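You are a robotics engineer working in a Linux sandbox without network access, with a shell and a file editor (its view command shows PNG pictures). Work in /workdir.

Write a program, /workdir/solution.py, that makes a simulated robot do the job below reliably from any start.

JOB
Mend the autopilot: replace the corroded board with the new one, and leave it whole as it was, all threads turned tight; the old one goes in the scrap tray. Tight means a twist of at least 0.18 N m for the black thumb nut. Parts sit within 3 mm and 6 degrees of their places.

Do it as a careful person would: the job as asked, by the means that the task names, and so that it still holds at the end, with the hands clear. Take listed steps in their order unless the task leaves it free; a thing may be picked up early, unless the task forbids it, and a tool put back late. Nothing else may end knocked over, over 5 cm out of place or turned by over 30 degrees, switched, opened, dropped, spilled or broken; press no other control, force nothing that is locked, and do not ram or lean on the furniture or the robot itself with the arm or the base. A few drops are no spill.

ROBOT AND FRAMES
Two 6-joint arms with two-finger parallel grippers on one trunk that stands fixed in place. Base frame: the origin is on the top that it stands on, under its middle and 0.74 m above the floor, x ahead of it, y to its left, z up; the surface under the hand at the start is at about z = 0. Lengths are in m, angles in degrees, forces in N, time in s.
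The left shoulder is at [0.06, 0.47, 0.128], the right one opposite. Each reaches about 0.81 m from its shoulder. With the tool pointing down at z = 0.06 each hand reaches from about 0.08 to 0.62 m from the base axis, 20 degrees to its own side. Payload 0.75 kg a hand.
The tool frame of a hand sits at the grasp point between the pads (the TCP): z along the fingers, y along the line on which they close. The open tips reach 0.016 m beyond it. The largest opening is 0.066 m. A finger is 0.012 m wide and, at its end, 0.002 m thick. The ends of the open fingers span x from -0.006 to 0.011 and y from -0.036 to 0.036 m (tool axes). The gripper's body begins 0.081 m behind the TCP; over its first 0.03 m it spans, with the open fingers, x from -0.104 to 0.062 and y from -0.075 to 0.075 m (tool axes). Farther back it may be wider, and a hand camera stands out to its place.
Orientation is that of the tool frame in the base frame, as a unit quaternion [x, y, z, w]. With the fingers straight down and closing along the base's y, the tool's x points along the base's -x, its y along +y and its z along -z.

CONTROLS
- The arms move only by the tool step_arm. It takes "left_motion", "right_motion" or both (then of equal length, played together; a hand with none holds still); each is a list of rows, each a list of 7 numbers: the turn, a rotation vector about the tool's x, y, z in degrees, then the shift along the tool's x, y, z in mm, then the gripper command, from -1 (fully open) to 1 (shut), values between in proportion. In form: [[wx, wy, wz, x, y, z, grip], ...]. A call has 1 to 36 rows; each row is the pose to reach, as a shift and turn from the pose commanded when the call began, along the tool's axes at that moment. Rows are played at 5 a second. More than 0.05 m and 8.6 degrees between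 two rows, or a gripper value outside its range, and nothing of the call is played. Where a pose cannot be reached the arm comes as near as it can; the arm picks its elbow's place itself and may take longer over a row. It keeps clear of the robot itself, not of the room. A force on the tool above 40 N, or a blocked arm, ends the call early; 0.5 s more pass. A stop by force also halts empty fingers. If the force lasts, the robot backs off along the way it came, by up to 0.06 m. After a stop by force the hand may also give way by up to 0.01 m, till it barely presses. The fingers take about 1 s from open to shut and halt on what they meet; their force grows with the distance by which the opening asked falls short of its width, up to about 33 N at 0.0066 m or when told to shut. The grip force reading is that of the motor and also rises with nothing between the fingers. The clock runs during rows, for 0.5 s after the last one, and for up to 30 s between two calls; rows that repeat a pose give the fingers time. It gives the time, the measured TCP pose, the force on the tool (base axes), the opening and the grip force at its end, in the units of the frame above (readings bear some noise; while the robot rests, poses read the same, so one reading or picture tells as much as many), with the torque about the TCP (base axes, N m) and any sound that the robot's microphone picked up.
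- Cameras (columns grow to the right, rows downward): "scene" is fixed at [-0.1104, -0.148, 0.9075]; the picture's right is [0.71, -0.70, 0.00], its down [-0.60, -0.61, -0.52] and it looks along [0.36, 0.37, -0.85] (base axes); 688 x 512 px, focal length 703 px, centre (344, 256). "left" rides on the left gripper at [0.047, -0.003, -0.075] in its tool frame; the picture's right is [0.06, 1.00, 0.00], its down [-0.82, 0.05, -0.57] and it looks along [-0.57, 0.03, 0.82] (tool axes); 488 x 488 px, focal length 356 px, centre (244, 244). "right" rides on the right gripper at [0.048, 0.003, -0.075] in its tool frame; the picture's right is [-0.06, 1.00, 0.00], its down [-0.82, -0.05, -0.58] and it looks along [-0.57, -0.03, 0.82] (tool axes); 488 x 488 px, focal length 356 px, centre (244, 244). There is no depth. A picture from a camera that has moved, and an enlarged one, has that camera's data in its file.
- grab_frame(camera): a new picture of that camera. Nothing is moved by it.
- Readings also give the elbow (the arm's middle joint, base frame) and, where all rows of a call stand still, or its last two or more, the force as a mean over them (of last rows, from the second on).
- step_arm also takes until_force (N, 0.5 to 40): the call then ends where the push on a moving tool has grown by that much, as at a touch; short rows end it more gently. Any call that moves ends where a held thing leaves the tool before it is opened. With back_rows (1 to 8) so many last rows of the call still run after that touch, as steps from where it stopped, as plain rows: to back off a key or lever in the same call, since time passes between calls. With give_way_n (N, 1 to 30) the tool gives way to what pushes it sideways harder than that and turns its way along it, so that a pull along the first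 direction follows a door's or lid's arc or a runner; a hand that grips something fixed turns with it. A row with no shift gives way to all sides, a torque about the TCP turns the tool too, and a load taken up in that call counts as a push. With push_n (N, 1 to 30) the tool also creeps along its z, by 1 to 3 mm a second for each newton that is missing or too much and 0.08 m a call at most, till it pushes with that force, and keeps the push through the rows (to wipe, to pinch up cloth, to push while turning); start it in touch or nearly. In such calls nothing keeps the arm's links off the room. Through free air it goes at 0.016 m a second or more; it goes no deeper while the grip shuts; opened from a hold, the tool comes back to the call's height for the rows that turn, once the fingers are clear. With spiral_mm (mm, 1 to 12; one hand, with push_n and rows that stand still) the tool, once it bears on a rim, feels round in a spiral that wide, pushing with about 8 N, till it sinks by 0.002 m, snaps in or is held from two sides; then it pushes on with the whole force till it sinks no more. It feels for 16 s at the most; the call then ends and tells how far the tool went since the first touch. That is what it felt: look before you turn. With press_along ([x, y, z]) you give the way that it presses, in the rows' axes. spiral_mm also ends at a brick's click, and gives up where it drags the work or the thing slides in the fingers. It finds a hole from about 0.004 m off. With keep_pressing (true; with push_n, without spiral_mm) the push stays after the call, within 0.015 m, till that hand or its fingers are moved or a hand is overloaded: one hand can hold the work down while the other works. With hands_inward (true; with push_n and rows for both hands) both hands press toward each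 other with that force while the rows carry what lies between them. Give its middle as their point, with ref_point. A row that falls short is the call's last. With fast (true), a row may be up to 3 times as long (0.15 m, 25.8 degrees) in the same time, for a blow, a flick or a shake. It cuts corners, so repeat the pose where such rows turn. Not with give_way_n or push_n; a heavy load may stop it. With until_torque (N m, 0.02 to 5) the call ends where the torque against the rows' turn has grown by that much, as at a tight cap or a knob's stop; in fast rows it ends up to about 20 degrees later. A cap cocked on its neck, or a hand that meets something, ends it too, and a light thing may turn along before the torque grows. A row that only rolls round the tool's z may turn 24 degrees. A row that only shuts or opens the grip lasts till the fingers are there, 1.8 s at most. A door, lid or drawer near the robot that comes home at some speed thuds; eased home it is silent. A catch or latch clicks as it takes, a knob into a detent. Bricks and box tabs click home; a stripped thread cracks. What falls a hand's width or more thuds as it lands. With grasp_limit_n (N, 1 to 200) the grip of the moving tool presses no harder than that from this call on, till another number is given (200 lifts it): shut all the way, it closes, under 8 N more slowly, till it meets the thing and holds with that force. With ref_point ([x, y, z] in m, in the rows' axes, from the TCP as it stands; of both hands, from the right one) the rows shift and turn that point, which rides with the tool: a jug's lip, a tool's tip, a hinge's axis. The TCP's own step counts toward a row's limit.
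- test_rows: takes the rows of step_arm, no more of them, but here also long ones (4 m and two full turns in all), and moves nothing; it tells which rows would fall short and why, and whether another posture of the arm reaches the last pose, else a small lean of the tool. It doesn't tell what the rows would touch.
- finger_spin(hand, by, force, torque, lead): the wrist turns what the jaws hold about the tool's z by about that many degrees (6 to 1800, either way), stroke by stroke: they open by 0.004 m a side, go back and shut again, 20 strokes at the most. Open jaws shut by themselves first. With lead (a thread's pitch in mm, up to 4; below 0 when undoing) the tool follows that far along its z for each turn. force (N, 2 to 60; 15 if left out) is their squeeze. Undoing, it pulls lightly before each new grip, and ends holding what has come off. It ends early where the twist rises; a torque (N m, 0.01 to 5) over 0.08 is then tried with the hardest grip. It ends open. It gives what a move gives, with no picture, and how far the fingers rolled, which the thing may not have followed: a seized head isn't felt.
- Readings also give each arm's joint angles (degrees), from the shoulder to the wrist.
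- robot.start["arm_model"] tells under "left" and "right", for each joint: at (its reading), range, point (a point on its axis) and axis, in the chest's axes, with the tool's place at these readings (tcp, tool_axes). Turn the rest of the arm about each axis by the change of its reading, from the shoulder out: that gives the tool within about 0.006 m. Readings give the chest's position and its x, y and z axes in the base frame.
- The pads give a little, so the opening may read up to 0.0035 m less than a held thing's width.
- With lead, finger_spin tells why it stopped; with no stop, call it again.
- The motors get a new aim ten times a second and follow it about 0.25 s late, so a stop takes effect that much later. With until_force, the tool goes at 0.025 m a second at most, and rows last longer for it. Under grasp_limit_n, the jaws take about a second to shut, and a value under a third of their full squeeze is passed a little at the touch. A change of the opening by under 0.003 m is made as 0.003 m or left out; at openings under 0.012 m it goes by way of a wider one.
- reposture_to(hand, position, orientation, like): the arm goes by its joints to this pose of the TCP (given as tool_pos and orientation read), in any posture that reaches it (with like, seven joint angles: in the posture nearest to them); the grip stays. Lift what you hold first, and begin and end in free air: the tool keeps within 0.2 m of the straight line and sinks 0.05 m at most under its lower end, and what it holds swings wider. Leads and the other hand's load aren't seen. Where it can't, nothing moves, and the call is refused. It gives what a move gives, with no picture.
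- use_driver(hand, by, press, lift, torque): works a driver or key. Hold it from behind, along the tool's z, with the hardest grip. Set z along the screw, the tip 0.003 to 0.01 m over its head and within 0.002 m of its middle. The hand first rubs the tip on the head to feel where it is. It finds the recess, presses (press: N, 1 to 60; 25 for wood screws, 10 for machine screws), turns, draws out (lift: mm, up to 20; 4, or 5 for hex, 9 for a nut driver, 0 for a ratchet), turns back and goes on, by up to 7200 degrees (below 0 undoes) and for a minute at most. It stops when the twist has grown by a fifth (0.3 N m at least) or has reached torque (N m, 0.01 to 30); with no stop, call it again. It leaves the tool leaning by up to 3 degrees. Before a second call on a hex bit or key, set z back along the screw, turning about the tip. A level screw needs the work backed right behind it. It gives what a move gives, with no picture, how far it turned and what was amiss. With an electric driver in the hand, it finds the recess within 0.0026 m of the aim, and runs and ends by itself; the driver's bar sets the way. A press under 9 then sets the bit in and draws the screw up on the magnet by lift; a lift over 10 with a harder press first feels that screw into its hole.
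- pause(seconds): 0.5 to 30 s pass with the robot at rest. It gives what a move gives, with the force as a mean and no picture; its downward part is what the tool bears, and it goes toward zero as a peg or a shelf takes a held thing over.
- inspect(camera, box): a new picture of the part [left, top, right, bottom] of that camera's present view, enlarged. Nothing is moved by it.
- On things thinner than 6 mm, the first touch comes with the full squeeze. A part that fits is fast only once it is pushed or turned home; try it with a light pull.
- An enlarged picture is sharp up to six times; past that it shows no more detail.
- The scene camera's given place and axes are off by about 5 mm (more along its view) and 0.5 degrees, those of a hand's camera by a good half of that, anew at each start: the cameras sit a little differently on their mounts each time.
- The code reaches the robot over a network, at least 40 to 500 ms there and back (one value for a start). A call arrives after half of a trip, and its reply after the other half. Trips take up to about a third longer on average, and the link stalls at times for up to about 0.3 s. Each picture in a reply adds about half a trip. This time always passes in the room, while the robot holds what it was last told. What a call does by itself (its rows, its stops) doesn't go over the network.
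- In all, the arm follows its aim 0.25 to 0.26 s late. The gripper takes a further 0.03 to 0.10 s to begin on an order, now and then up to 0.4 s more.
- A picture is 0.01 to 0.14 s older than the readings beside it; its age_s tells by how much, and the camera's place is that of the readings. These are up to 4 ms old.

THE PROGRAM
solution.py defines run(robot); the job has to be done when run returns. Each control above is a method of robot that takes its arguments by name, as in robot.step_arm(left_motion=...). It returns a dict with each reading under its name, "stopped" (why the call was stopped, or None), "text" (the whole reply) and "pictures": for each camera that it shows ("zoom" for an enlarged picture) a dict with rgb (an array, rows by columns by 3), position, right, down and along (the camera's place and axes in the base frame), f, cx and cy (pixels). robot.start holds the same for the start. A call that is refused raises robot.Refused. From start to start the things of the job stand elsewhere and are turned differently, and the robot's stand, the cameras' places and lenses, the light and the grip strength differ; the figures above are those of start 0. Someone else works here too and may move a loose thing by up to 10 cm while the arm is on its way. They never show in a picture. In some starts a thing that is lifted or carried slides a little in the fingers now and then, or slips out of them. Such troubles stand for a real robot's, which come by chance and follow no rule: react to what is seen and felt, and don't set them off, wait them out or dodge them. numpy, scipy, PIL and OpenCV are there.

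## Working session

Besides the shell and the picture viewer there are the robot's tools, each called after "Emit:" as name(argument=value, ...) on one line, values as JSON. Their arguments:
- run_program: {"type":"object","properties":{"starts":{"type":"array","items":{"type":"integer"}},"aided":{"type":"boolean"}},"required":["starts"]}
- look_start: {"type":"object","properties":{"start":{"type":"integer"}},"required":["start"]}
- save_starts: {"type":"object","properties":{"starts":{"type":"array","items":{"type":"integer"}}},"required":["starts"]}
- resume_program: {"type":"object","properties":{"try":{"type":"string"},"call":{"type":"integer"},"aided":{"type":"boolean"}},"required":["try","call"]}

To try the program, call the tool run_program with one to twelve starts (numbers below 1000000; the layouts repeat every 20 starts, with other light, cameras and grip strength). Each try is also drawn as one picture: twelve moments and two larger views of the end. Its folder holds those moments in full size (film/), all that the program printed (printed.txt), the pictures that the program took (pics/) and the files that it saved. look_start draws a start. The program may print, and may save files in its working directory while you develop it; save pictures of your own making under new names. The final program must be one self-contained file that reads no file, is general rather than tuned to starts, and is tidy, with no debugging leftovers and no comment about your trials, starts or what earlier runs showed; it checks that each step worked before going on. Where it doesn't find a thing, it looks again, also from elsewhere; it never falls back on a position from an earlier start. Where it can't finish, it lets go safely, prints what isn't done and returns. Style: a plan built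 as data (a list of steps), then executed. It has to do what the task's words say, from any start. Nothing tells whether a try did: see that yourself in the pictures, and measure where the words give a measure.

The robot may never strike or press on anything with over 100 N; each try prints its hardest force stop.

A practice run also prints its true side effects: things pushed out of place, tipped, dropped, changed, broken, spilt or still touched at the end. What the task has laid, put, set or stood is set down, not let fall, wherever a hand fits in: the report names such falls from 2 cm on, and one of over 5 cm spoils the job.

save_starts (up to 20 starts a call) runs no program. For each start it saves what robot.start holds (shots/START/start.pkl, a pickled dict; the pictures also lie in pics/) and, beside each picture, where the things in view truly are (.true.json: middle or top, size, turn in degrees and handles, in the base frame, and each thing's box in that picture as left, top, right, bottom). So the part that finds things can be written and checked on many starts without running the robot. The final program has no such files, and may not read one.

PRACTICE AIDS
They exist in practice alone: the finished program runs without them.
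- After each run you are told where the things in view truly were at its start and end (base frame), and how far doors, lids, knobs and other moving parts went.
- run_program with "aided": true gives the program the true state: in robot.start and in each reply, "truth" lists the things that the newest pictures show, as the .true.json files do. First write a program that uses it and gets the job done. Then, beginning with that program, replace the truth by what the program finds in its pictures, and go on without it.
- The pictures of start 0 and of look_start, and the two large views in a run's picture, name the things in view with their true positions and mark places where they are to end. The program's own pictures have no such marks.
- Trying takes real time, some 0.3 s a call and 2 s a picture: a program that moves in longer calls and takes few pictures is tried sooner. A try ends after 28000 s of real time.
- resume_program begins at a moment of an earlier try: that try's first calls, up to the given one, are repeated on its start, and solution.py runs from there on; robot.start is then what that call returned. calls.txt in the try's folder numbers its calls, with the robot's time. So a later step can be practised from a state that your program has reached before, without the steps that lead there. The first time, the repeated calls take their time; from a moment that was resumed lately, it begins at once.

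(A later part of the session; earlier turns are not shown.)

```bash
cd /workdir; cat src/e_chain.py src/f_arm.py
```

```text
# ---------------------------------------------------------------- the arms' joints

JOINTS = [0, 1, 3, 4, 5, 6]


def read_pose(reply, hand):
    return pose(np.array(reply[hand + "_tool_pos"]) * 1000, Rotation.from_quat(reply[hand + "_orientation"]).as_matrix())


class Chain:
    """The kinematics of one arm, which stands straight up when all joints read zero."""

    LOW = np.array([-150, -95, 24, -130, 12, -171])
    HIGH = np.array([150, 66, 170, 130, 123, 171])
    COMFORT = np.array([20, 10, 35, 60, 20, 80])

    def __init__(self, start, hand):
        model, chest = start["arm_model"][hand], pose(np.array(start["chest position"]) * 1000, upright(start["chest axes"]))
        self.points = apply(chest, np.array(model["point"])[JOINTS] * 1000)
        self.axes = unit(np.array(model["axis"])[JOINTS] @ chest[:3, :3].T)
        self.tool = chest @ pose(np.array(model["tcp"]) * 1000, upright(model["tool_axes"]))
        self.tool, self.points, self.axes = self.frames(-np.array(model["at"])[JOINTS])
        self.sense = np.sign(self.axes[0, 2])
        self.shoulder, self.wrist = self.points[1], apply(inv(self.tool), self.points[4])

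    def frames(self, q):
        """The tool's pose, and each joint's point and axis."""
        T, points, axes = np.eye(4), [], []
        for point, axis, R in zip(self.points, self.axes, np.moveaxis(spin(self.axes * q[..., None]), -3, 0)):
            T = T @ pose(point - R @ point, R)
            points.append(apply(T, point))
            axes.append(T[..., :3, :3] @ axis)
        return T @ self.tool, np.stack(points, axis=-2), np.stack(axes, axis=-2)

    def forward(self, q):
        return self.frames(q)[0]

    def _solve(self, goal):
        x, y, z = np.moveaxis(apply(goal, self.wrist) - self.shoulder, -1, 0)
        upper = self.points[2] - self.shoulder
        a, b, crook = norm(upper), norm(self.points[4] - self.points[2]), np.arctan2(upper[0], upper[2])
        bend = np.arccos(np.clip((x * x + y * y + z * z - a * a - b * b) / (2 * a * b), -1, 1))
        heading = np.degrees(np.arctan2(y, x))
        lean = np.degrees(np.arctan2(np.hypot(x, y), z) - np.arctan2(b * np.sin(bend), a + b * np.cos(bend)) - crook)
        elbow = np.degrees(bend + crook)
        R = turn(y=-lean - elbow) @ turn(z=-heading) @ goal
        wrist = np.degrees([np.arctan2(R[..., 1, 2], R[..., 0, 2]), np.arccos(np.clip(R[..., 2, 2], -1, 1)),
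                            np.arctan2(R[..., 2, 1], -R[..., 2, 0])])
        return vector(heading, lean, elbow, *wrist) * (self.sense, 1, 1, self.sense, 1, self.sense)

    def solve(self, goal):
        """The joint angles that reach the goal, elbow up; out of reach, the arm is left straight."""
        return self._solve(goal @ inv(self.forward(self._solve(goal))) @ goal)

    def strain(self, q):
        """How near a posture is to the joints' limits; infinite beyond them."""
        spare = np.minimum(q - self.LOW, self.HIGH - q) / self.COMFORT
        return np.where(spare < 0, np.inf, np.maximum(1 - spare, 0) ** 2).sum(axis=-1)

    def within_reach(self, T, reach=575.0):
        """The pose drawn in toward the shoulder, on its level, till the wrist is no farther than that."""
        out = apply(T, self.wrist) - self.shoulder
        most = np.sqrt(np.maximum(np.square(reach) - out[..., 2] ** 2, 150.0 ** 2))
        return pose(out * (1, 1, 0) * np.minimum(most / norm(out[..., :2], axis=-1) - 1, 0)[..., None]) @ T

    def mechanics(self, q):
        """The tool's pose, its Jacobian, and the joints' torques (N m) from the arm's weight and from 1 kg held."""
        T, points, axes = self.frames(q)
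        tip = T[..., :3, 3]

        def weight(place, links):
            return 9.81e-3 * np.sum(np.cross(points - place[..., None, :], UP) * axes, axis=-1) * (np.arange(6) < links)

        own = (0.9 * weight((points[..., 1, :] + 3 * points[..., 2, :]) / 4, 2) + 0.7 * weight(points[..., 3, :], 3)
               + 0.4 * weight(points[..., 4, :], 4) + 0.8 * weight(apply(T, (0, 0, -110)), 6))
        columns = np.concatenate([np.radians(np.cross(axes, tip[..., None, :] - points)), axes], axis=-1)
        return T, np.swapaxes(columns, -1, -2), own, weight(tip, 6)


class Skew:
    """How an arm's true tool pose lies from its reading: a Gaussian process, fed by pictures."""

    def __init__(self, chain):
        self.chain = chain
        self.places, self.values, self.noises = [], [], []
        self.gram = self.solver = np.zeros((0, 0))
        self.postures, self.bumps, self.trend = np.zeros((0, 6)), np.zeros((0, 6)), np.zeros(21)

    def _place(self, q, payload):
        """The posture, its Jacobian, and the effects of joint offsets, the stand, the hand and the load."""
        T, J, _, held = self.chain.mechanics(q)
        stand, hand = np.zeros(J.shape[:-1] + (3,)), np.zeros(J.shape)
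        stand[..., 0, 0], stand[..., 1, 1], stand[..., 5, 2] = 12.0, 12.0, 1.0
        stand[..., :3, 2] = np.radians(np.cross(UP, T[..., :3, 3] - (300, 0, 0)))
        hand[..., :3, :3], hand[..., 3:, 3:] = T[..., :3, :3] * (0.3, 0.3, 0.8), T[..., :3, :3] * 0.3
        load = J * (payload * held * (0, 0.2, 0.2, 0.5, 0.5, 0))[..., None, :]
        return q, J, np.concatenate([2.0 * J, stand, hand, load], axis=-1)

    @staticmethod
    def _likeness(apart):
        return 0.5 ** 2 * np.exp(-(apart / 50) ** 2) + 0.2 ** 2 * np.exp(-np.sum((apart / 25) ** 2, axis=-1, keepdims=True))

    def _kernel(self, a, b):
        return (a[1] * self._likeness(a[0] - b[0])) @ b[1].T + a[2] @ b[2].T

    def _cross(self, place):
        return np.hstack([np.zeros((6, 0))] + [self._kernel(place, other) for other in self.places])

    def mean(self, q, payload):
        _, J, effects = self._place(q, payload)
        offsets = np.sum(self._likeness(q[..., None, :] - self.postures) * self.bumps, axis=-2)
        return (J @ offsets[..., None])[..., 0] + effects @ self.trend

    def covariance(self, q, payload):
        place = self._place(q, payload)
        cross = self._cross(place)
        return self._kernel(place, place) - cross @ self.solver @ cross.T

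    def learn(self, q, payload, value, noise):
        """Adds a sighting; the newest counts most."""
        place = self._place(q, payload)
        cross = self._cross(place)
        self.gram = np.block([[self.gram, cross.T], [cross, self._kernel(place, place)]])
        for store, item in ((self.places, place), (self.values, value), (self.noises, noise)):
            store.append(item)
        total = self.gram.copy()
        for k, (other, own) in enumerate(zip(self.places, self.noises)):
            newest = np.array_equal(other[0], q)
            total[6 * k:6 * k + 6, 6 * k:6 * k + 6] += own + (doubt(0.1, 0.04) if newest else doubt(0.5, 0.2))
        self.solver = inv(total)
        weights = (self.solver @ np.concatenate(self.values)).reshape(-1, 6)
        self.postures = np.array([other[0] for other in self.places])
        self.bumps = np.array([w @ other[1] for w, other in zip(weights, self.places)])
        self.trend = sum(w @ other[2] for w, other in zip(weights, self.places))


# ---------------------------------------------------------------- an arm

WIDE_OPEN = 66.0
FINGER = np.array([(1, 1.5, 14, 2), (6.5, 1.5, 14, 2), (-1.5, 4, 4, 4), (7, 4, 4, 4), (-5, 8, -12, 6.5), (8, 8, -12, 6.5),
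                   (-9, 13.5, -32, 10), (9, 13.5, -32, 10), (-14, 20, -58, 15), (10, 20, -58, 15)])
PALM = np.r_[grid([-42, 0, 42], [-55, 0, 55], [-101], [21]), grid([-82], [0], [-104, -135], [26]),
             [(47, 0, -85, 18), (0, 0, -145, 45), (0, 0, -195, 50)]]


def hand_spheres(opening):
    """Spheres (x, y, z, radius) in the tool frame that cover the hand."""
    finger = FINGER + (0, opening / 2, 0, 0)
    return np.r_[finger, finger * (1, -1, 1, 1), PALM]


def paced(steps):
    """Shares of a way, none longer than one in so many steps, with a soft start and end."""
    count = int(np.ceil(steps)) + 2
    speed = np.minimum(np.minimum(np.arange(count) + 1, count - np.arange(count)), 3)
    return (np.cumsum(speed) / speed.sum())[:, None]


class Dropped(Mishap):
    """The held thing has left the fingers."""


class Arm:
    """One arm, moved in true poses. Its commands allow for the joints' sag and friction.

    A joint comes to rest short of its command by its slack, on the side that it came from.
    astray is how far the present command lies from the one that this model gives for the present posture.
    """

    SAG = np.array([0.0, 0.12, 0.12, 0.7, 0.7, 0.0])
    JITTER = np.array([0.07, 0.12, 0.15, 0.12, 0.18, 0.12])

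    def __init__(self, robot, hand):
        self.robot, self.hand = robot, hand
        self.chain = Chain(robot.start, hand)
        self.skew = Skew(self.chain)
        self.slack = np.array([0.3, 0.65, 0.5, 0.12, 0.12, 0.3])
        self.side, self.astray = np.zeros(6), np.zeros(6)
        self.unsure = np.array([np.diag([1.0, (0.4 * width) ** 2]) for width in self.slack])
        self.grip, self.load, self.hold, self.held_width = -1.0, None, np.eye(4), 0.0
        self._read(robot.start)
        view = View(robot.start["pictures"][hand])
        self.white = view.white
        view.pose = inv(read_pose(robot.start, hand)) @ view.pose
        fit = locate(view, fingers_shape(self.opening), np.eye(4), doubt(3.0, 0.3, view.pose[:3, 3]))
        self.mount = inv(fit.pose) @ view.pose if fit.support > 0.5 else view.pose

    # ---- where it is

    def _read(self, reply):
        rough = np.array(reply[self.hand + "_joint angles"])[JOINTS]
        exact = self.chain.solve(read_pose(reply, self.hand))
        self.q = exact if np.abs(exact - rough).max() < 3 else rough
        self.opening = reply[self.hand + "_opening"] * 1000
        self.twist = float(np.array(reply[self.hand + "_torque"]) @ read_pose(reply, self.hand)[:3, 2])
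        self.heard = " ".join(line for line in reply["text"].splitlines() if line.startswith("heard"))

    @property
    def payload(self):
        return self.load.mass if self.load else 0.0

    @property
    def pose(self):
        return self.pose_at(self.q)

    @property
    def roll(self):
        """The last joint's angle about the tool's z."""
        return self.q[5] * self.chain.sense

    def pose_at(self, q):
        return nudge(self.chain.forward(q), self.skew.mean(q, self.payload))

    def joints_for(self, goal, rounds=3):
        """The joint readings at which the tool truly stands at the goal."""
        q = self.chain.solve(goal)
        for _ in range(rounds):
            q = self.chain.solve(nudge(goal, -self.skew.mean(q, self.payload)))
        return q

    def reaches(self, goal):
        return bool(np.isfinite(self.chain.strain(self.joints_for(goal))))

    def body(self, tool, q, opening):
        """The centres and radii of spheres that cover the hand and the forearm."""
        spheres = hand_spheres(opening)
        elbow, wrist = self.chain.frames(q)[1][..., 2:3, :], apply(tool, self.chain.wrist[None])
        forearm = wrist + (elbow - wrist) * np.array([[0.25], [0.5], [0.75]])
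        return np.concatenate([apply(tool, spheres[:, :3]), forearm], axis=-2), np.r_[spheres[:, 3], 45, 35, 35]

    def room(self, tool, q, boxes, opening, spare=0.0):
        """The least clearance from the boxes, as a share of that wanted: little at the fingertips, more farther back."""
        centres, radii = self.body(tool, q, opening)
        back = 16 - apply(inv(tool), centres)[..., 2]
        return ((distances(centres, boxes) - radii) / (spare + np.clip(2 + 0.25 * back, 2, 35))).min(axis=-1)

    # ---- commands

    def _aim(self, q, side):
        """The joint command under which the arm comes to rest at q."""
        _, _, own, held = self.chain.mechanics(q)
        return q - self.SAG * (own + self.payload * held) + side * self.slack

    @property
    def command(self):
        return self._aim(self.q, self.side) + self.astray

    def _note(self, command):
        self.astray = command - self._aim(self.q, self.side)

    def _forget(self):
        """After a call that has changed the command in a way of its own."""
        self.astray = np.zeros(6)
        self.unsure[:, 0, 0] += 1.0

    def _adapt(self, command, moved, travelled):
        """A Kalman step per joint on the offset of the command and on the slack."""
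        self._note(command)
        for j, P in enumerate(self.unsure):
            P += np.diag([0.03 ** 2 + (travelled / 120) ** 2, 0.005 ** 2 + (travelled / 4000) ** 2])
            if not moved[j] and self.astray[j] * self.side[j] <= 0:
                self.astray[j] = np.clip(self.astray[j], -2 * self.slack[j], 2 * self.slack[j])
                continue
            row = np.array([1.0, self.side[j]])
            gain = P @ row / (row @ P @ row + self.JITTER[j] ** 2)
            P -= np.outer(gain, row @ P)
            self.slack[j] = np.clip(self.slack[j] + gain[1] * self.astray[j], 0.02, 1.4)
            self.astray[j] *= 1 - gain @ row

    def _step(self, rows, **options):
        """One call of step_arm. Returns why it stopped, if it did."""
        reply = self.robot.step_arm(**{self.hand + "_motion": np.asarray(rows, float).tolist()}, **options)
        self._read(reply)
        if reply["stopped"]:
            self._forget()
        if self.load and (self.opening < self.held_width - 4 or "left the tool" in (reply["stopped"] or "")):
            raise Dropped(f"the {self.load.name} slipped out of the fingers")
        return reply["stopped"]

    def _play(self, joints, sides, free=True, **options):
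        """Runs through joint angles, each with the sides of the slack to take up; free means in free air."""
        for first in range(0, len(joints), 32):
            part, side = joints[first:first + 32], sides[first:first + 32]
            aims, before = np.vstack([self.command, self._aim(part, side)]), self.q
            d = gap(self.chain.forward(aims[:-1]), self.chain.forward(aims[1:]))
            counts = np.maximum(norm(d[:, :3], axis=1) / 47, norm(d[:, 3:], axis=1) / 8.2).astype(int) + 1
            steps = np.vstack([np.linspace(a, b, n + 1)[1:] for a, b, n in zip(aims, aims[1:], counts)])
            steps = inv(self.chain.forward(aims[0])) @ self.chain.forward(steps)
            stopped = self._step(np.c_[rotvec(steps), steps[:, :3, 3], np.full(len(steps), self.grip)], **options)
            if stopped:
                self.side = side[norm(part - self.q, axis=1).argmin()]
                if "until_force" not in options:
                    raise Mishap(f"the {self.hand} arm met something in its way")
                return stopped
            self.side = side[-1]
            if free:
                moved = self.q * self.side > (np.vstack([before, part]) * self.side).min(axis=0) + 0.05
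                self._adapt(aims[-1], moved, norm(gap(self.chain.forward(before), self.chain.forward(self.q))))
            else:
                self._note(aims[-1])
        return None

    def _follow(self, joints, **options):
        """Runs through joint angles, taking up each joint's slack as it turns round."""
        joints = np.vstack([joints, joints[-1]])
        side, farthest, sides = self.side, self.q, []
        for q, ahead in zip(joints, np.vstack([joints[1:], joints[-1]])):
            turned = ((ahead - farthest) * side <= 0) & (np.abs(ahead - farthest) > 0.12)
            side = np.where(turned, np.sign(ahead - farthest), side)
            farthest = np.where((q - farthest) * side > 0, q, farthest)
            sides.append(side)
        return self._play(joints, np.array(sides), **options)

    def work(self, rows, **options):
        """Plays rows in the tool's axes, in touch with something."""
        command, before, self.grip = self.command, self.q, rows[-1][6]
        stopped = self._step(rows, **options)
        self.side = np.where(np.abs(self.q - before) > 0.3, np.sign(self.q - before), self.side)
        if stopped or "push_n" in options:
            self._forget()
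        else:
            self._note(self.chain.solve(self.chain.forward(command) @ pose(rows[-1][3:6], spin(rows[-1][:3]))))
        return stopped

    # ---- moves

    def _reachable(self, goal):
        q = self.joints_for(goal)
        if q[2] < 18 or abs(q[5]) > 174 or q[4] > 125:
            raise Mishap(f"the {self.hand} arm can't reach that far")
        return q

    def glide(self, goal, pace=12.0, **options):
        """Moves along the straight line."""
        start = self.chain.forward(self.q)
        d = gap(start, self.chain.forward(self._reachable(goal)))
        return self._follow(self.chain.solve(nudge(start, d * paced(max(norm(d[:3]) / pace, norm(d[3:]) / 5)))), **options)

    def travel(self, goal, boxes):
        """Moves by the joints, rising and drawing in as far as it takes to keep clear of the boxes."""
        end, choices = self._reachable(goal), grid([0, 50, 110, 190], [0, 50, 110, 190], [590, 460])
        vias = [self.joints_for(self.chain.within_reach(shift(z=choices[:, k]) @ T, choices[:, 2]), 1)
                for k, T in enumerate((self.pose, goal))]
        for k, own in enumerate((self.q, end)):
            vias[k][(choices[:, k] == 0) & (choices[:, 2] > 500)] = own
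            vias[k][np.isinf(self.chain.strain(vias[k]))] = own
        routes = np.stack(np.broadcast_arrays(self.q, *vias, end), axis=1)
        q = routes[:, :-1, None] + np.diff(routes, axis=1)[:, :, None] * np.linspace(0, 1, 20)[:, None]
        tools = self.pose_at(q)
        room = self.room(tools, q, boxes, self.opening, spare=20)
        if self.load:
            room = np.minimum(room, distances(apply(tools @ self.hold, self.load.shape.frame), boxes).min(axis=-1) / 30)
        d = gap(tools[:, :, :-1], tools[:, :, 1:])
        steps = np.maximum(norm(d[..., :3], axis=-1) / 30, norm(d[..., 3:], axis=-1) / 6.5)
        cost = np.sum((steps + 0.02) * (1 + 40 * np.maximum(1 - room[..., 1:], 0) ** 2), axis=(1, 2))
        best = np.argmin(cost + 2 * np.sum(steps.sum(axis=2) > 0, axis=1))
        if room[best].min() < min(0, room[best, 0, 0] - 0.1):
            raise Mishap(f"the {self.hand} arm finds no clear way")
        legs = zip(routes[best], routes[best, 1:], steps[best].max(axis=1) * 19)
        self._follow(np.vstack([a + (b - a) * paced(n) for a, b, n in legs if n > 0] or [end]))

    def settle(self, goal, within=1.0):
        """Comes to rest at the goal with every joint's slack taken up for a move down."""
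        q, onward = self._reachable(goal), self.joints_for(shift(z=-10) @ goal)
        side = np.where(np.abs(onward - q) > 0.12, np.sign(onward - q), np.where(self.side == 0, 1.0, self.side))
        for _ in range(3):
            miss = gap(self.pose, goal)
            if norm(miss[:2]) < within and abs(miss[2]) < 1.5 * within and norm(miss[3:]) < within:
                return
            back = ((q - self.q) * side < -0.05) | (self.side != side)
            behind = np.where(back, q - 0.4 * side, self.q)
            self._play(np.array([behind] * 3 + [(behind + q) / 2, q, q]), np.array([np.where(back, -side, side)] * 2 + [side] * 4))

    def lower(self, goal, depths=(5, 11, 17)):
        """Goes down till something bears the load. Returns how far above the goal it ends."""
        for depth in depths:
            stopped = self.glide(shift(z=-depth) @ goal, pace=5, free=False, until_force=14)
            height = self.pose[2, 3] - goal[2, 3]
            if stopped or height + depth > 2.5:
                break
        return height

    def relax(self):
        """Sets the command so that no joint presses either way."""
        side = self.side
        self._play(np.array([self.q] * 2), np.zeros((2, 6)), free=False)
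        command, self.side = self.command, side
        self._note(command)

    def carry(self, thing, hold=np.eye(4)):
        """Notes what the hand holds from now on, and where."""
        command = self.command
        self.load, self.hold, self.held_width = thing, hold, self.opening
        self._note(command)

    def fingers_to(self, opening):
        if opening == 0 or abs(opening - self.opening) > 2:
            self.work([[0] * 6 + [1 - 2 * opening / WIDE_OPEN]])

    def roll_rows(self, start, end, opening):
        """Rows that roll the tool from one angle to another, with the fingers set first."""
        angles = np.linspace(start, end, int(np.ceil(abs(end - start) / 23.5)) + 1)
        return [[0, 0, angle - self.roll, 0, 0, 0, 1 - 2 * opening / WIDE_OPEN] for angle in angles]

    # ---- its camera

    def look(self):
        view = View(self.robot.grab_frame(camera=self.hand)["pictures"][self.hand], self.white)
        view.pose = self.pose @ self.mount
        view.blockers = [(fingers_shape(self.opening, 0.8), inv(self.mount))]
        if self.load:
            self._measure_hold(view)
            view.blockers.append((self.load.shape, inv(self.mount) @ self.hold))
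        return view

    def _measure_hold(self, view):
        """Finds how the load lies between the pads, where it may slide and swing."""
        tool = self.pose
        axes = np.kron(np.eye(2), tool[:3, :3])
        spread = doubt((2.5, 0.4, 2.5), (0.7, 3.0, 0.7), (0, 0, 10) - self.hold[:3, 3])
        fit = locate(view, self.load.shape, tool @ self.hold, axes @ spread @ axes.T)
        if fit.support > 0.4:
            self.hold = inv(tool) @ fit.pose

    def blur(self, T):
        """The covariance with which a thing at T seems out of place for want of knowing the tool's true pose."""
        L = lever(T[:3, 3] - self.pose[:3, 3])
        return L @ (2.0 * self.skew.covariance(self.q, self.payload) + doubt(1.0, 0.4)) @ L.T

    def correct(self, view, fit, T, spread):
        """Learns the tool's true pose from the fit of a thing that stands at T, within that spread."""
        tool = self.pose
        back = inv(lever(T[:3, 3] - tool[:3, 3]))
        noise = back @ (inv(fit.information / 4 + inv(doubt(30, 10))) + spread) @ back.T
        self.skew.learn(self.q, self.payload, gap(self.chain.forward(self.q), T @ inv(fit.pose) @ tool), noise)
        view.pose, fit.pose = self.pose @ self.mount, self.pose @ inv(tool) @ fit.pose
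```

```bash
cd /workdir; cat src/g_bench.py; cat dev/rec.py; cat dev/truth.py
```

```text
# ---------------------------------------------------------------- the things on the bench

class Grasps:
    """Ways to hold a thing: tool poses in its frame, with its width, the opening to come with and a cost."""

    def __init__(self, width, opening, tips, yaws, leans, best=0.0, middle=3.7):
        yaw, lean = grid(yaws, leans).T
        axes = turn(z=yaw) @ DOWN @ turn(y=lean)
        lowest = apply(axes, [(-1.25, 0, 16), (8.7, 0, 16)])[..., 2].min(axis=-1)
        pad = apply(axes, (middle, 0, 10))
        self.poses = shift(-pad[:, 0], -pad[:, 1], tips - lowest) @ axes
        self.costs = 0.6 * ((lean - best) / 40) ** 2
        self.width, self.opening = width, opening


class Thing:
    """Something on the bench. It lies by itself, is on another thing, or is in a hand.

    seat is its place in the autopilot, and clear is how far it has to rise to come off it.
    period is the turn after which it looks the same.
    """

    def __init__(self, name, shape, period=360, grasps=None, seat=None, clear=0.0, mass=0.0):
        self.name, self.shape, self.period, self.grasps = name, shape, period, grasps
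        self.seat, self.clear, self.mass = seat, clear, mass
        self.pose, self.on, self.rest = None, None, np.eye(4)

    @property
    def root(self):
        return self.on or self


def make_things():
    leans = np.arange(-40, 41, 10)
    nut = Grasps(26.5, 42, 3.5, range(0, 360, 30), [0], middle=0)
    board = Grasps(12, 36, 51, (0, 180), np.arange(-45, 46, 7.5), best=-12)
    things = [Thing("autopilot", autopilot_shape()), Thing("leaflet", leaflet_shape()),
              Thing("tray", tray_shape(), 90), Thing("stand", stand_shape(), 180),
              Thing("cover", cover_shape(), 180, Grasps(13.5, 40, 92, (90, 270), leans), shift(z=16), 110, 0.27),
              Thing("bar", bar_shape(), 180, Grasps(16, 40, 2.5, (90, 270), leans), shift(z=86.7), 45),
              Thing("left nut", nut_shape(), 10, nut, shift(0, STUDS[0], 104), 35),
              Thing("right nut", nut_shape(), 10, nut, shift(0, STUDS[1], 104), 35),
              Thing("new board", board_shape(), 180, board, shift(0, SLOTS[0], 20), 80)]
    for name, y in zip(("old board", "second board", "third board"), SLOTS):
        things.append(Thing(name, board_shape(), 180, board, shift(0, y, 20), 80))
    return {thing.name: thing for thing in things}


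class Bench:
    """What is known of where the things are, and how pictures keep that up to date."""

    def __init__(self):
        self.things = make_things()
        self.autopilot = self.things["autopilot"]

    def __getitem__(self, name):
        return self.things[name]

    def placed(self):
        return [thing for thing in self.things.values() if thing.pose is not None]

    def put(self, thing, T, on=None):
        """Notes the thing's pose; what is on it goes along."""
        for other in self.placed():
            if other.on is thing:
                other.pose = T @ inv(thing.pose) @ other.pose
        thing.pose, thing.on = T, on

    def whole(self, root, without=None):
        """The shape of a thing with all that is on it."""
        shape = Shape().join(root.shape, np.eye(4))
        shape.probes = root.shape.probes
        for other in self.placed():
            if other.on is root and other is not without:
                shape.join(other.shape, inv(root.pose) @ other.pose)
        return shape

    def scene(self, root):
        """The other things, which may hide it."""
        return [(thing.shape, thing.pose) for thing in self.placed() if thing.root is not root]

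    def boxes(self, without=None):
        return fixtures() + [(thing.pose @ middle, half) for thing in self.placed() if thing is not without
                             for middle, half in thing.shape.boxes]

    def take_bearings(self, arm, view, without=None):
        """Corrects the arm's true pose by the autopilot, if enough of it is in view."""
        T, shape, scene = self.autopilot.pose, self.whole(self.autopilot, without), self.scene(self.autopilot)
        if without:
            scene.append((without.shape, without.pose))
        if view.contour(shape, T, scene)[2].sum() < 50:
            return False
        fit = locate(view, shape, T, arm.blur(T), scene)
        if fit.support < 0.45 or fit.count < 50:
            return False
        arm.correct(view, fit, T, np.zeros((6, 6)))
        return True

    def _fit(self, view, arm, thing, T, spread):
        """The fit of a loose thing near T, if both its edges and its colours bear it out."""
        shape = self.whole(thing)
        blur = arm.blur(T) if arm else doubt(5, 0.4, view.pose[:3, 3] - T[:3, 3])
        fit = locate(view, shape, T, spread + blur, self.scene(thing))
        fit.merit = fit.support + view.agreement(shape, fit.pose)
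        return fit if fit.support > 0.45 and fit.count > 10 and fit.merit > 0.95 else None

    def _accept(self, view, arm, thing, fit):
        if arm:
            arm.correct(view, fit, flatten(fit.pose, thing.rest), sliding(50, 30))
        way = fit.pose[:3, 3] - view.pose[:3, 3]
        T = flatten(pose(way * (thing.rest[2, 3] - fit.pose[2, 3]) / min(way[2], -100)) @ fit.pose, thing.rest)
        if thing.pose is not None and thing.period < 360:
            turns = np.round(yaw_of(thing.pose @ inv(T)) / thing.period)
            T = nudge(T, np.r_[0, 0, 0, 0, 0, turns * thing.period])
        self.put(thing, T)

    def recheck(self, view, arm, thing, spread):
        """Looks for a loose thing where it is thought to be."""
        fit = self._fit(view, arm, thing, thing.pose, spread)
        if fit:
            self._accept(view, arm, thing, fit)
        return bool(fit)

    def detect(self, view, arm, thing):
        """Looks for a thing all over the table, or within a shove of where it last was."""
        places = grid(np.arange(-40, 760 if thing.name == "leaflet" else 560, 7), np.arange(-580, 581, 7), [0])
        if thing.pose is not None:
            places = places[norm(places[:, :2] - thing.pose[:2, 3], axis=1) < 180]
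        places = places[view.sees(places, border=-80) & (distances(places + 10 * UP, self.boxes(thing)[1:] or []) > 3)
                        if thing.pose is None else view.sees(places, border=-80)]
        yaws = np.arange(-50, 51, 5.0) if thing.name == "leaflet" else np.arange(0, thing.period, 10.0)
        others = [other.pose for other in self.placed() if other.root is not thing and other.on is None]
        fits = [self._fit(view, arm, thing, T, sliding(6, 4)) for _, T in scan(view, thing.shape, turn(z=yaws) @ thing.rest, places)
                if not any(near(T, other, 22) for other in others)]
        fits = [fit for fit in fits if fit]
        if fits:
            self._accept(view, arm, thing, max(fits, key=lambda fit: fit.merit))
        return bool(fits)

import pickle,time
LOG=[]
class Rec:
    def __init__(s,robot,replay=None):
        s.r=robot; s.start=robot.start; s.Refused=robot.Refused; s.old=[]
        if replay:
            import glob
            s.old=pickle.load(open(glob.glob(f'/workdir/runs/{replay[0]}*/log.pkl')[0],'rb'))[:replay[1]+1];s.start=s.old[0][2]
        s.last=s.start; LOG.append(('start',{},s.start))
    def __getattr__(s,n):
        def f(**k):
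            if len(LOG)<len(s.old):
                m,k0,r=s.old[len(LOG)];assert m==n,(m,n,len(LOG))
            else:
                t=time.time();r=getattr(s.r,n)(**k);r['wall']=time.time()-t
            LOG.append((n,k,r))
            if 'left_tool_pos' in r: s.last=r
            return r
        return f
def save(): pickle.dump(LOG,open('log.pkl','wb'))
np.set_printoptions(precision=2,suppress=True,linewidth=200)
DOWN=turn(y=180)
def show(r,h):
    T=read_pose(r,h);print(r['time'],h,np.round(T[:3,3],1),np.round(rotvec(T@DOWN),1),'F',r[h+'_ft_force'],r[h+'_torque'],'op',r[h+'_opening'],r[h+'_gripper_force'],r['stopped'])
def extra(r): return [l for l in r['text'].split('\n') if not l.startswith(('left_','right_','chest','time','left joints','right joints'))]
def tr(r,name): return [(t.get('centre'),t.get('yaw'),t.get('tilt')) for t in r['truth'] if name in t['name']]
OFFSET=[0]
def checkpoint(name,state):
    class P(pickle.Pickler):
        def persistent_id(s,o):
            if isinstance(o,Rec): return 'R'
            if isinstance(o,type) and globals().get(o.__name__) is o and o.__module__==__name__: return o.__name__
        def reducer_override(s,o):
            if not isinstance(o,(type,Rec)) and type(o).__module__==__name__ and hasattr(o,'__dict__') and globals().get(type(o).__name__) is type(o):
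                return (object.__new__,(type(o),),o.__dict__)
            return NotImplemented
    n=len(LOG)-1+OFFSET[0]
    with open(f'ck_{name}.pkl','wb') as f: P(f).dump((n,state))
    print('CHECKPOINT',name,'call',n)
def restore(run,name,R):
    import glob
    class U(pickle.Unpickler):
        def persistent_load(s,i): return R if i=='R' else globals()[i]
    n,state=U(open(glob.glob(f'/workdir/runs/{run}*/ck_{name}.pkl')[0],'rb')).load();OFFSET[0]=n
    return state
def truth(i):
    t=json.load(open(f'/workdir/shots/{i}/pics/000_scene.true.json'))['things']
    for c in ('left','right'): t+=json.load(open(f'/workdir/shots/{i}/pics/000_{c}.true.json'))['things']
    o={}
    for x in t:
        if 'centre' in x and x['name'] not in o: o[x['name']]=shift(x['centre'][0]*1000,x['centre'][1]*1000,0)@turn(z=x['yaw']+90)
    if 'board stand' not in o and 'new board' in o: o['board stand']=o['new board']
    if 'new board' not in o and 'board stand' in o: o['new board']=o['board stand']
    return o
def startof(i): return pickle.load(open(f'/workdir/shots/{i}/start.pkl','rb'))
```

```bash
cd /workdir; ls runs dev; cat dev/e7.py | head -120
```

```text
dev:
PA.pkl
PB.pkl
base0.py
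calib.py
e1.py
e10.py
e11.py
e2.py
e3.py
e4.py
e5.py
e6.py
e7.py
e8.py
e9.py
kin0.py
mk.sh
pm.py
pm2.py
rec.py
truth.py

runs:
002_start14
003_start0
004_start0
005_start2
006_start3
007_start3
008_start3
009_start3
010_start3
011_start3
012_start3
013_start3
014_start3
015_start3
PA=%s
def run(robot):
    R=Rec(robot);A=restore('010','lifted',R);T=shift(310,0,0)
    a,b=A['left'],A['right']
    def zoom(x,pt,half):
        v=x.look();u=v.project(np.array(pt,float));u=np.clip(u,half,487-half)
        R.inspect(camera=x.hand,box=[int(u[0]-half),int(u[1]-half),int(u[0]+half),int(u[1]+half)])
    try:
        P=shift(320,290,107)@turn(x=-25)@turn(z=-90)@DOWN
        a.glide(shift(z=25)@P);a.look()
        print(a.glide(shift(z=-10)@P,4,until_force=6),a.pose[:3,3],a.force,tr(a.reply,'cover'))
        a.fingers_to(66);a.glide(shift(z=50)@P);a.look();a.glide(shift(0,60,90)@P@turn(y=25));a.look();print(tr(LOG[-1][2],'cover'))
        checkpoint('coverdown',A)
        def eye(x,at,frm,up):
            z=unit(np.array(at,float)-frm);r=unit(np.cross(z,up));C=pose(frm,np.c_[r,np.cross(z,r),z])@turn(x=-0)
            return C@inv(x.mount)
        for P,pt,half in ((shift(0,-76,135)@turn(z=90),(310,-76,100),50),(shift(-30,-130,110)@turn(x=15)@turn(z=70),(310,-76,60),100),
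                  (shift(-90,0,120)@turn(y=-10),(310,0,50),120),(shift(-110,-60,70)@turn(y=-20),(310,-60,40),120),(shift(0,-160,60)@turn(x=15)@turn(z=90),(310,-90,30),120),(shift(0,-60,200)@turn(x=5)@turn(z=90),(310,0,60),100)):
            b.glide(shift(z=40)@T@P@DOWN) if P[2,3]<100 else None
            b.glide(T@P@DOWN);zoom(b,pt,half)
            b.glide(shift(z=70)@T@P@DOWN) if P[2,3]<100 else None
        # new board
        N=shift(175,-212,0)@turn(z=-25)
        for P in (shift(0,0,170)@turn(z=90),shift(0,-70,110)@turn(x=10)@turn(z=90),shift(-40,0,130),shift(20,0,130)@turn(z=180),shift(0,60,120)@turn(z=180)@turn(z=60)):
            try: b.glide(N@P@DOWN);zoom(b,(175,-212,40),80)
            except Stuck as e: print(e)
        b.glide(shift(250,-300,230)@turn(z=150)@DOWN)
        b.glide(shift(250,-300,230)@turn(z=90)@DOWN)
        for P,pt,half in ((shift(0,150,200)@turn(z=-90),(310,76,80),100),(shift(20,130,110)@turn(x=-10)@turn(z=-110),(310,50,60),120),(shift(0,50,140)@turn(z=-90),(310,0,80),100)):
            a.glide(T@P@DOWN);zoom(a,pt,half)
        checkpoint('looked',A)
        G=T@shift(0,0,104)@turn(z=-90)@DOWN
        a.fingers_to(40);a.glide(shift(z=20)@G);a.look();a.glide(G,8);a.settle(G);a.look();a.fingers_to(0);show(a.reply,'left');a.look()
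        for z in (10,40):
            a.glide(shift(z=z)@G,8);show(a.reply,'left');print(gap(a.pose,shift(z=z)@G),tr(a.reply,'bar'))
        a.look()
        P=shift(420,170,18)@turn(z=-90)@DOWN
        a.glide(shift(z=130)@P);a.glide(shift(z=20)@P);a.look()
        print(a.glide(shift(z=-10)@P,4,until_force=5),a.pose[:3,3],a.force,tr(a.reply,'bar'))
        a.fingers_to(66);a.glide(shift(z=50)@P);zoom(a,(420,170,10),120);a.glide(shift(0,30,130)@P);zoom(a,(420,170,10),120)
        for P,pt,half in ((shift(0,130,150)@turn(z=-90),(310,76,80),60),(shift(0,30,150)@turn(z=-90),(310,0,80),100)):
            a.glide(T@P@DOWN);zoom(a,pt,half)
        checkpoint('baroff',A)
    finally: save()
```

View /workdir/start0/pics/000_scene.png

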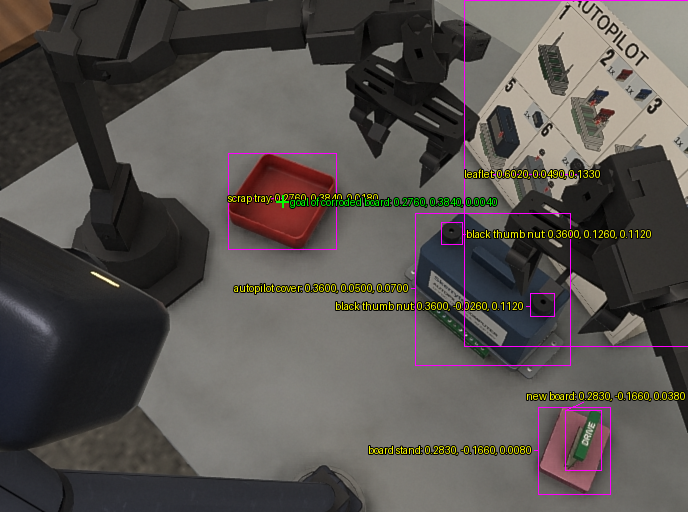

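```bash
cd /workdir; cat dev/e6.py; cat dev/e8.py; cat dev/e9.py
```

```text
PA=%s
def roll_rows(a0,a1,z,g):
    n=int(np.ceil(abs(a1-a0)/23.5));return [[0,0,a0+(a1-a0)*(i+1)/n,0,0,z,g] for i in range(n)]
def run(robot):
    R=Rec(robot,('009',69))
    import os;print(os.getcwd(),os.path.exists('/workdir/dev/PA.pkl'))
    try:
        A={h:Arm(R,h) for h in HANDS};T=shift(*np.array(tr(R.start,'cover')[0][0][:2])*1000);S=closed(PA)
        for h in HANDS: print(A[h].find_mount(View(R.start['pictures'][h])),A[h].mount[:3,3],A[h].chain.limits.tolist())
        A['right'].glide(shift(250,-350,250)@DOWN)
        for h,s in (('left',1),('right',-1)):
            a=A[h]
            G=T@shift(0,76*s,123)@turn(z=-90*s)@DOWN
            for off in ((0,30*s,70),(0,0,25)):
                goal=shift(*off)@G;a.glide(goal)
                p=a.pose;f=a.sight([a.look()],S,T);print(f.support,f.count,gap(p,a.pose))
            sg=np.sign(a.chain.frames(a.q)[2][5]@a.pose[:3,2]);print('sg',sg,a.q)
            a.fingers_to(40)
            a.nudge_rows(roll_rows(0,(160*sg-a.q[5])*sg,0,a.grip))
            G=G@turn(z=yaw_of(inv(G)@a.pose))
            a.glide(shift(z=20)@G);a.glide(G,8);print('down',gap(a.pose,G));print('settle',a.settle(G))
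            op=1-2*38/66;W=-320
            for i in range(14):
                if i==0: rows=[[0,0,0,0,0,0,1]]+roll_rows(0,W,0,1)
                else:
                    dz=pull
                    rows=[[0,0,0,0,0,dz,1],[0,0,0,0,0,dz,op]]+roll_rows(0,-W,dz,op)+[[0,0,-W,0,0,dz,1]]+roll_rows(-W,0,dz,1)
                r=a.nudge_rows(rows);z1=a.pose[2,3];pull=-0.8
                if i>=5:
                    a.nudge_rows([[0,0,0,0,0,-4],[0,0,0,0,0,-8]]);pull=7.2
                z2=a.pose[2,3]
                print(i,'open',a.opening,'z',round(z1,1),round(z2,1),r[h+'_torque'],a.force,(inv(G)@a.pose)[:2,3],tr(r,'nut'),extra(r),r['time'])
                if z2-z1>1.5: break
            a.glide(shift(z=30)@a.pose,8)
            a.nudge_rows(roll_rows(0,-yaw_of(inv(turn(z=-90*s)@DOWN)@a.pose)%360,0,1));print(a.q)
            a.look();print(tr(R.last,'nut'),a.opening)
            P=shift(200,120*s,19)@turn(z=-90*s)@DOWN
            a.glide(shift(z=150)@P);a.glide(shift(z=20)@P);a.look()
            print(a.glide(shift(z=-8)@P,4,until_force=5),a.pose[:3,3],a.force,extra(a.reply))
            a.fingers_to(45);a.glide(shift(z=40)@P);a.look();print(tr(LOG[-1][2],'nut'))
            a.glide(shift(z=150)@P)
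            a.glide(shift(250,350*s,230)@turn(z=-90*s)@DOWN)
        checkpoint('nuts',A)
        a=A['left'];h='left'
        G=T@shift(0,0,123)@turn(x=-25)@turn(z=-90)@DOWN
        for off in ((0,0,115),(0,0,60),(0,0,25)):
            goal=shift(*off)@G;a.glide(goal)
            p=a.pose;f=a.sight([a.look()],S,T);print(f.support,f.count,gap(p,a.pose))
        a.glide(G,8);print('settle',a.settle(G));a.sight([a.look()],S,T);show(a.reply,h)
        a.fingers_to(0);show(a.reply,h);a.look()
        for z in (10,30,60,90,120):
            a.glide(shift(z=z)@G,8);show(a.reply,h);print(gap(a.pose,shift(z=z)@G),tr(a.reply,'cover'))
        a.look();R.grab_frame(camera='scene')
        a.glide(shift(0,250,120)@G);R.grab_frame(camera='scene');a.look()
        checkpoint('lifted',A)
        b=A['right']
        for P in (shift(0,-110,200)@turn(z=90),shift(-100,-60,170)@turn(z=30),shift(0,-40,190)@turn(x=15)@turn(z=90)):
            b.glide(T@P@DOWN);b.look();print(LOG[-1][2]['truth'])
    finally: save()
PB.update(pz=86.7,b1=98.7)
def run(robot):
    R=Rec(robot);A=restore('011','baroff',R);T=shift(310,0,0);S=opened(PB)
    a,b=A['left'],A['right']
    def zoom(x,pt,half):
        v=x.look();u=v.project(np.array(pt,float));u=np.clip(u,half,487-half)
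        R.inspect(camera=x.hand,box=[int(u[0]-half),int(u[1]-half),int(u[0]+half),int(u[1]+half)])
    def sight(x):
        p=x.pose;f=x.sight([x.look()],S,T);print('sight',round(f.support,2),round(f.count),gap(p,x.pose))
    try:
        G=T@shift(0,0,86)@turn(y=-10)@DOWN
        a.glide(shift(z=70)@G);sight(a);a.fingers_to(34);a.glide(shift(z=30)@G);sight(a)
        a.glide(G,8);print(a.settle(G));sight(a);a.fingers_to(0);show(a.reply,'left');zoom(a,(280,0,70),80)
        for z in (4,8,12,16,20,25,35):
            a.glide(shift(z=z)@G,8) if z==4 else a.nudge_rows([[0,0,0,*(a.pose[:3,:3].T@UP*4)]]*2);show(a.reply,'left');print(tr(a.reply,'corroded'),extra(a.reply))
        print(a.glide(shift(z=35)@G,8),tr(a.reply,'corroded'));zoom(a,(280,0,70),80)
        a.glide(shift(-110,0,35)@G,12);a.look()
        for P,pt,half in ((shift(-110,-130,70)@turn(x=30)@turn(z=90),(200,0,80),90),(shift(-180,-110,40)@turn(z=-30)@turn(x=45)@turn(z=90),(200,0,70),90)):
            b.glide(T@P@DOWN);zoom(b,pt,half);print(tr(LOG[-1][2],'corroded'))
        b.glide(shift(200,-250,200)@turn(z=90)@DOWN)
        P=shift(153,261,70)@turn(y=-10)@DOWN
        a.glide(shift(z=55)@P);a.look()
        print(a.glide(shift(z=-10)@P,5,until_force=5),a.pose[:3,3],a.force,tr(a.reply,'corroded'))
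        a.fingers_to(36);print(tr(a.reply,'corroded'));a.glide(shift(z=50)@P);a.look();a.glide(shift(0,50,130)@P@turn(z=90));zoom(a,(153,261,30),120);print(tr(LOG[-1][2],'corroded'))
        for P,pt,half in ((shift(0,0,150),(310,0,25),60),(shift(-30,0,110)@turn(y=20),(310,0,25),60)):
            b.glide(T@P@DOWN);sight(b);zoom(b,pt,half)
        b.glide(T@shift(0,-30,170)@turn(z=90)@DOWN);b.glide(T@shift(0,10,150)@turn(z=90)@DOWN);zoom(b,(310,0,25),70)
        N=shift(175,-212,0)@turn(z=-25);G=N@shift(0,0,71)@turn(y=-10)@DOWN
        b.glide(shift(z=80)@G);b.fingers_to(40);b.glide(shift(z=30)@G);b.look()
        checkpoint('oldgone',A)
    finally: save()
PB.update(pz=86.7,b1=98.7)
def run(robot):
    R=Rec(robot);A=restore('012','oldgone',R);T=shift(310,0,0);S=opened(PB)
    a,b=A['left'],A['right']
    def zoom(x,pt,half):
        v=x.look();u=v.project(np.array(pt,float));u=np.clip(u,half,487-half)
        R.inspect(camera=x.hand,box=[int(u[0]-half),int(u[1]-half),int(u[0]+half),int(u[1]+half)])
    def sight(x,S=S,T=T,scene=()):
        p=x.pose;f=x.sight([x.look()],S,T,scene);print('sight',round(f.support,2),round(f.count),gap(p,x.pose))
    def st(x,name): print(' ',x.reply['time'],x.pose[:3,3],x.force,x.reply[x.hand+'_torque'],round(x.opening,1),tr(x.reply,name),extra(x.reply))
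    def down(x,d,n=2): return [[0,0,0,*(x.pose[:3,:3].T@-UP*d*(i+1)/n)] for i in range(n)]
    try:
        N=shift(175,-212,0)@turn(z=-25);G=N@shift(0,0,73)@turn(y=-10)@DOWN
        sight(b,standshape(),N);b.glide(shift(z=15)@G,8);sight(b,standshape(),N);b.glide(G,8);b.settle(G);H=inv(b.pose)@N@shift(z=5)
        b.fingers_to(0);st(b,'new');zoom(b,apply(N,(-30,0,50)),80)
        b.glide(shift(z=60)@G,10);st(b,'new');st(b,'stand');zoom(b,apply(N,(-30,0,110)),80)
        G=T@shift(z=20)@inv(H)
        b.glide(shift(-130,0,45)@G);b.glide(shift(0,0,45)@G,12);sight(b);st(b,'new')
        b.glide(shift(z=20)@G,8);sight(b,scene=[(boardshape(),b.pose@H)]);print(b.settle(shift(z=16)@G));st(b,'new');zoom(b,(280,0,40),80)
        checkpoint('hover',(A,G))
        for i in range(14):
            b.nudge_rows(down(b,3));st(b,'new')
            if b.force[2]>28: break
        zoom(b,(280,0,40),80)
        b.nudge_rows(down(b,-15));st(b,'new')
        b.fingers_to(34);b.glide(shift(z=60)@G);sight(b);b.glide(shift(200,-250,200)@turn(z=90)@DOWN)
        checkpoint('plugged',A)
        # bar
        B=shift(423,169,0);G=B@shift(z=18.5)@turn(z=-90)@DOWN;BS=barshape({**PB,'b0':0,'b1':12})
        a.glide(shift(z=170)@G);a.fingers_to(40);a.glide(shift(0,40,90)@G);sight(a,BS,B);a.glide(shift(z=25)@G);sight(a,BS,B);a.glide(G,8);a.settle(G);H=inv(a.pose)@B
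        a.fingers_to(0);st(a,'bar');a.glide(shift(z=130)@G);a.look()
        G=T@shift(z=86.7)@inv(H)
        a.glide(shift(z=42)@G);sight(a,scene=[(BS,a.pose@H)]);print(a.settle(shift(z=32)@G));st(a,'bar');a.look()
        for i in range(9):
            a.nudge_rows(down(a,5));st(a,'bar')
            if a.force[2]>12: break
        a.nudge_rows(down(a,-5));a.fingers_to(40);a.glide(shift(z=60)@G);a.look();st(a,'bar')
        checkpoint('baron',A)
        C=shift(346,292,-16)@turn(z=-1);G=C@shift(0,0,126)@turn(x=-25)@turn(z=-90)@DOWN
        CS=Shape().block(94,188,16,104,PA['cr'],PA['cb'],crease=.3).block(PA['hw'],PA['hl'],104,124,PA['hr'],PA['hb'],crease=.3,outline=.5)
        a.glide(shift(0,0,90)@G@turn(y=25));sight(a,CS,C);a.glide(shift(z=25)@G);sight(a,CS,C);a.glide(G,8);a.settle(G);H=inv(a.pose)@C
        a.fingers_to(0);st(a,'cover');a.look();a.glide(shift(z=130)@G);a.look();st(a,'cover')
        G=T@inv(H);a.glide(shift(z=114)@G);st(a,'cover');R.grab_frame(camera='scene')
        a.glide(shift(z=40)@G,10);st(a,'cover');print(a.settle(shift(z=26)@G));st(a,'cover')
        checkpoint('coverhover',(A,G))
        for i in range(9):
            a.nudge_rows(down(a,5));st(a,'cover')
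            if a.force[2]>12: break
        a.nudge_rows(down(a,-5));a.fingers_to(40);a.glide(shift(z=60)@G);a.look();st(a,'cover')
        checkpoint('coveron',A)
    finally: save()
```

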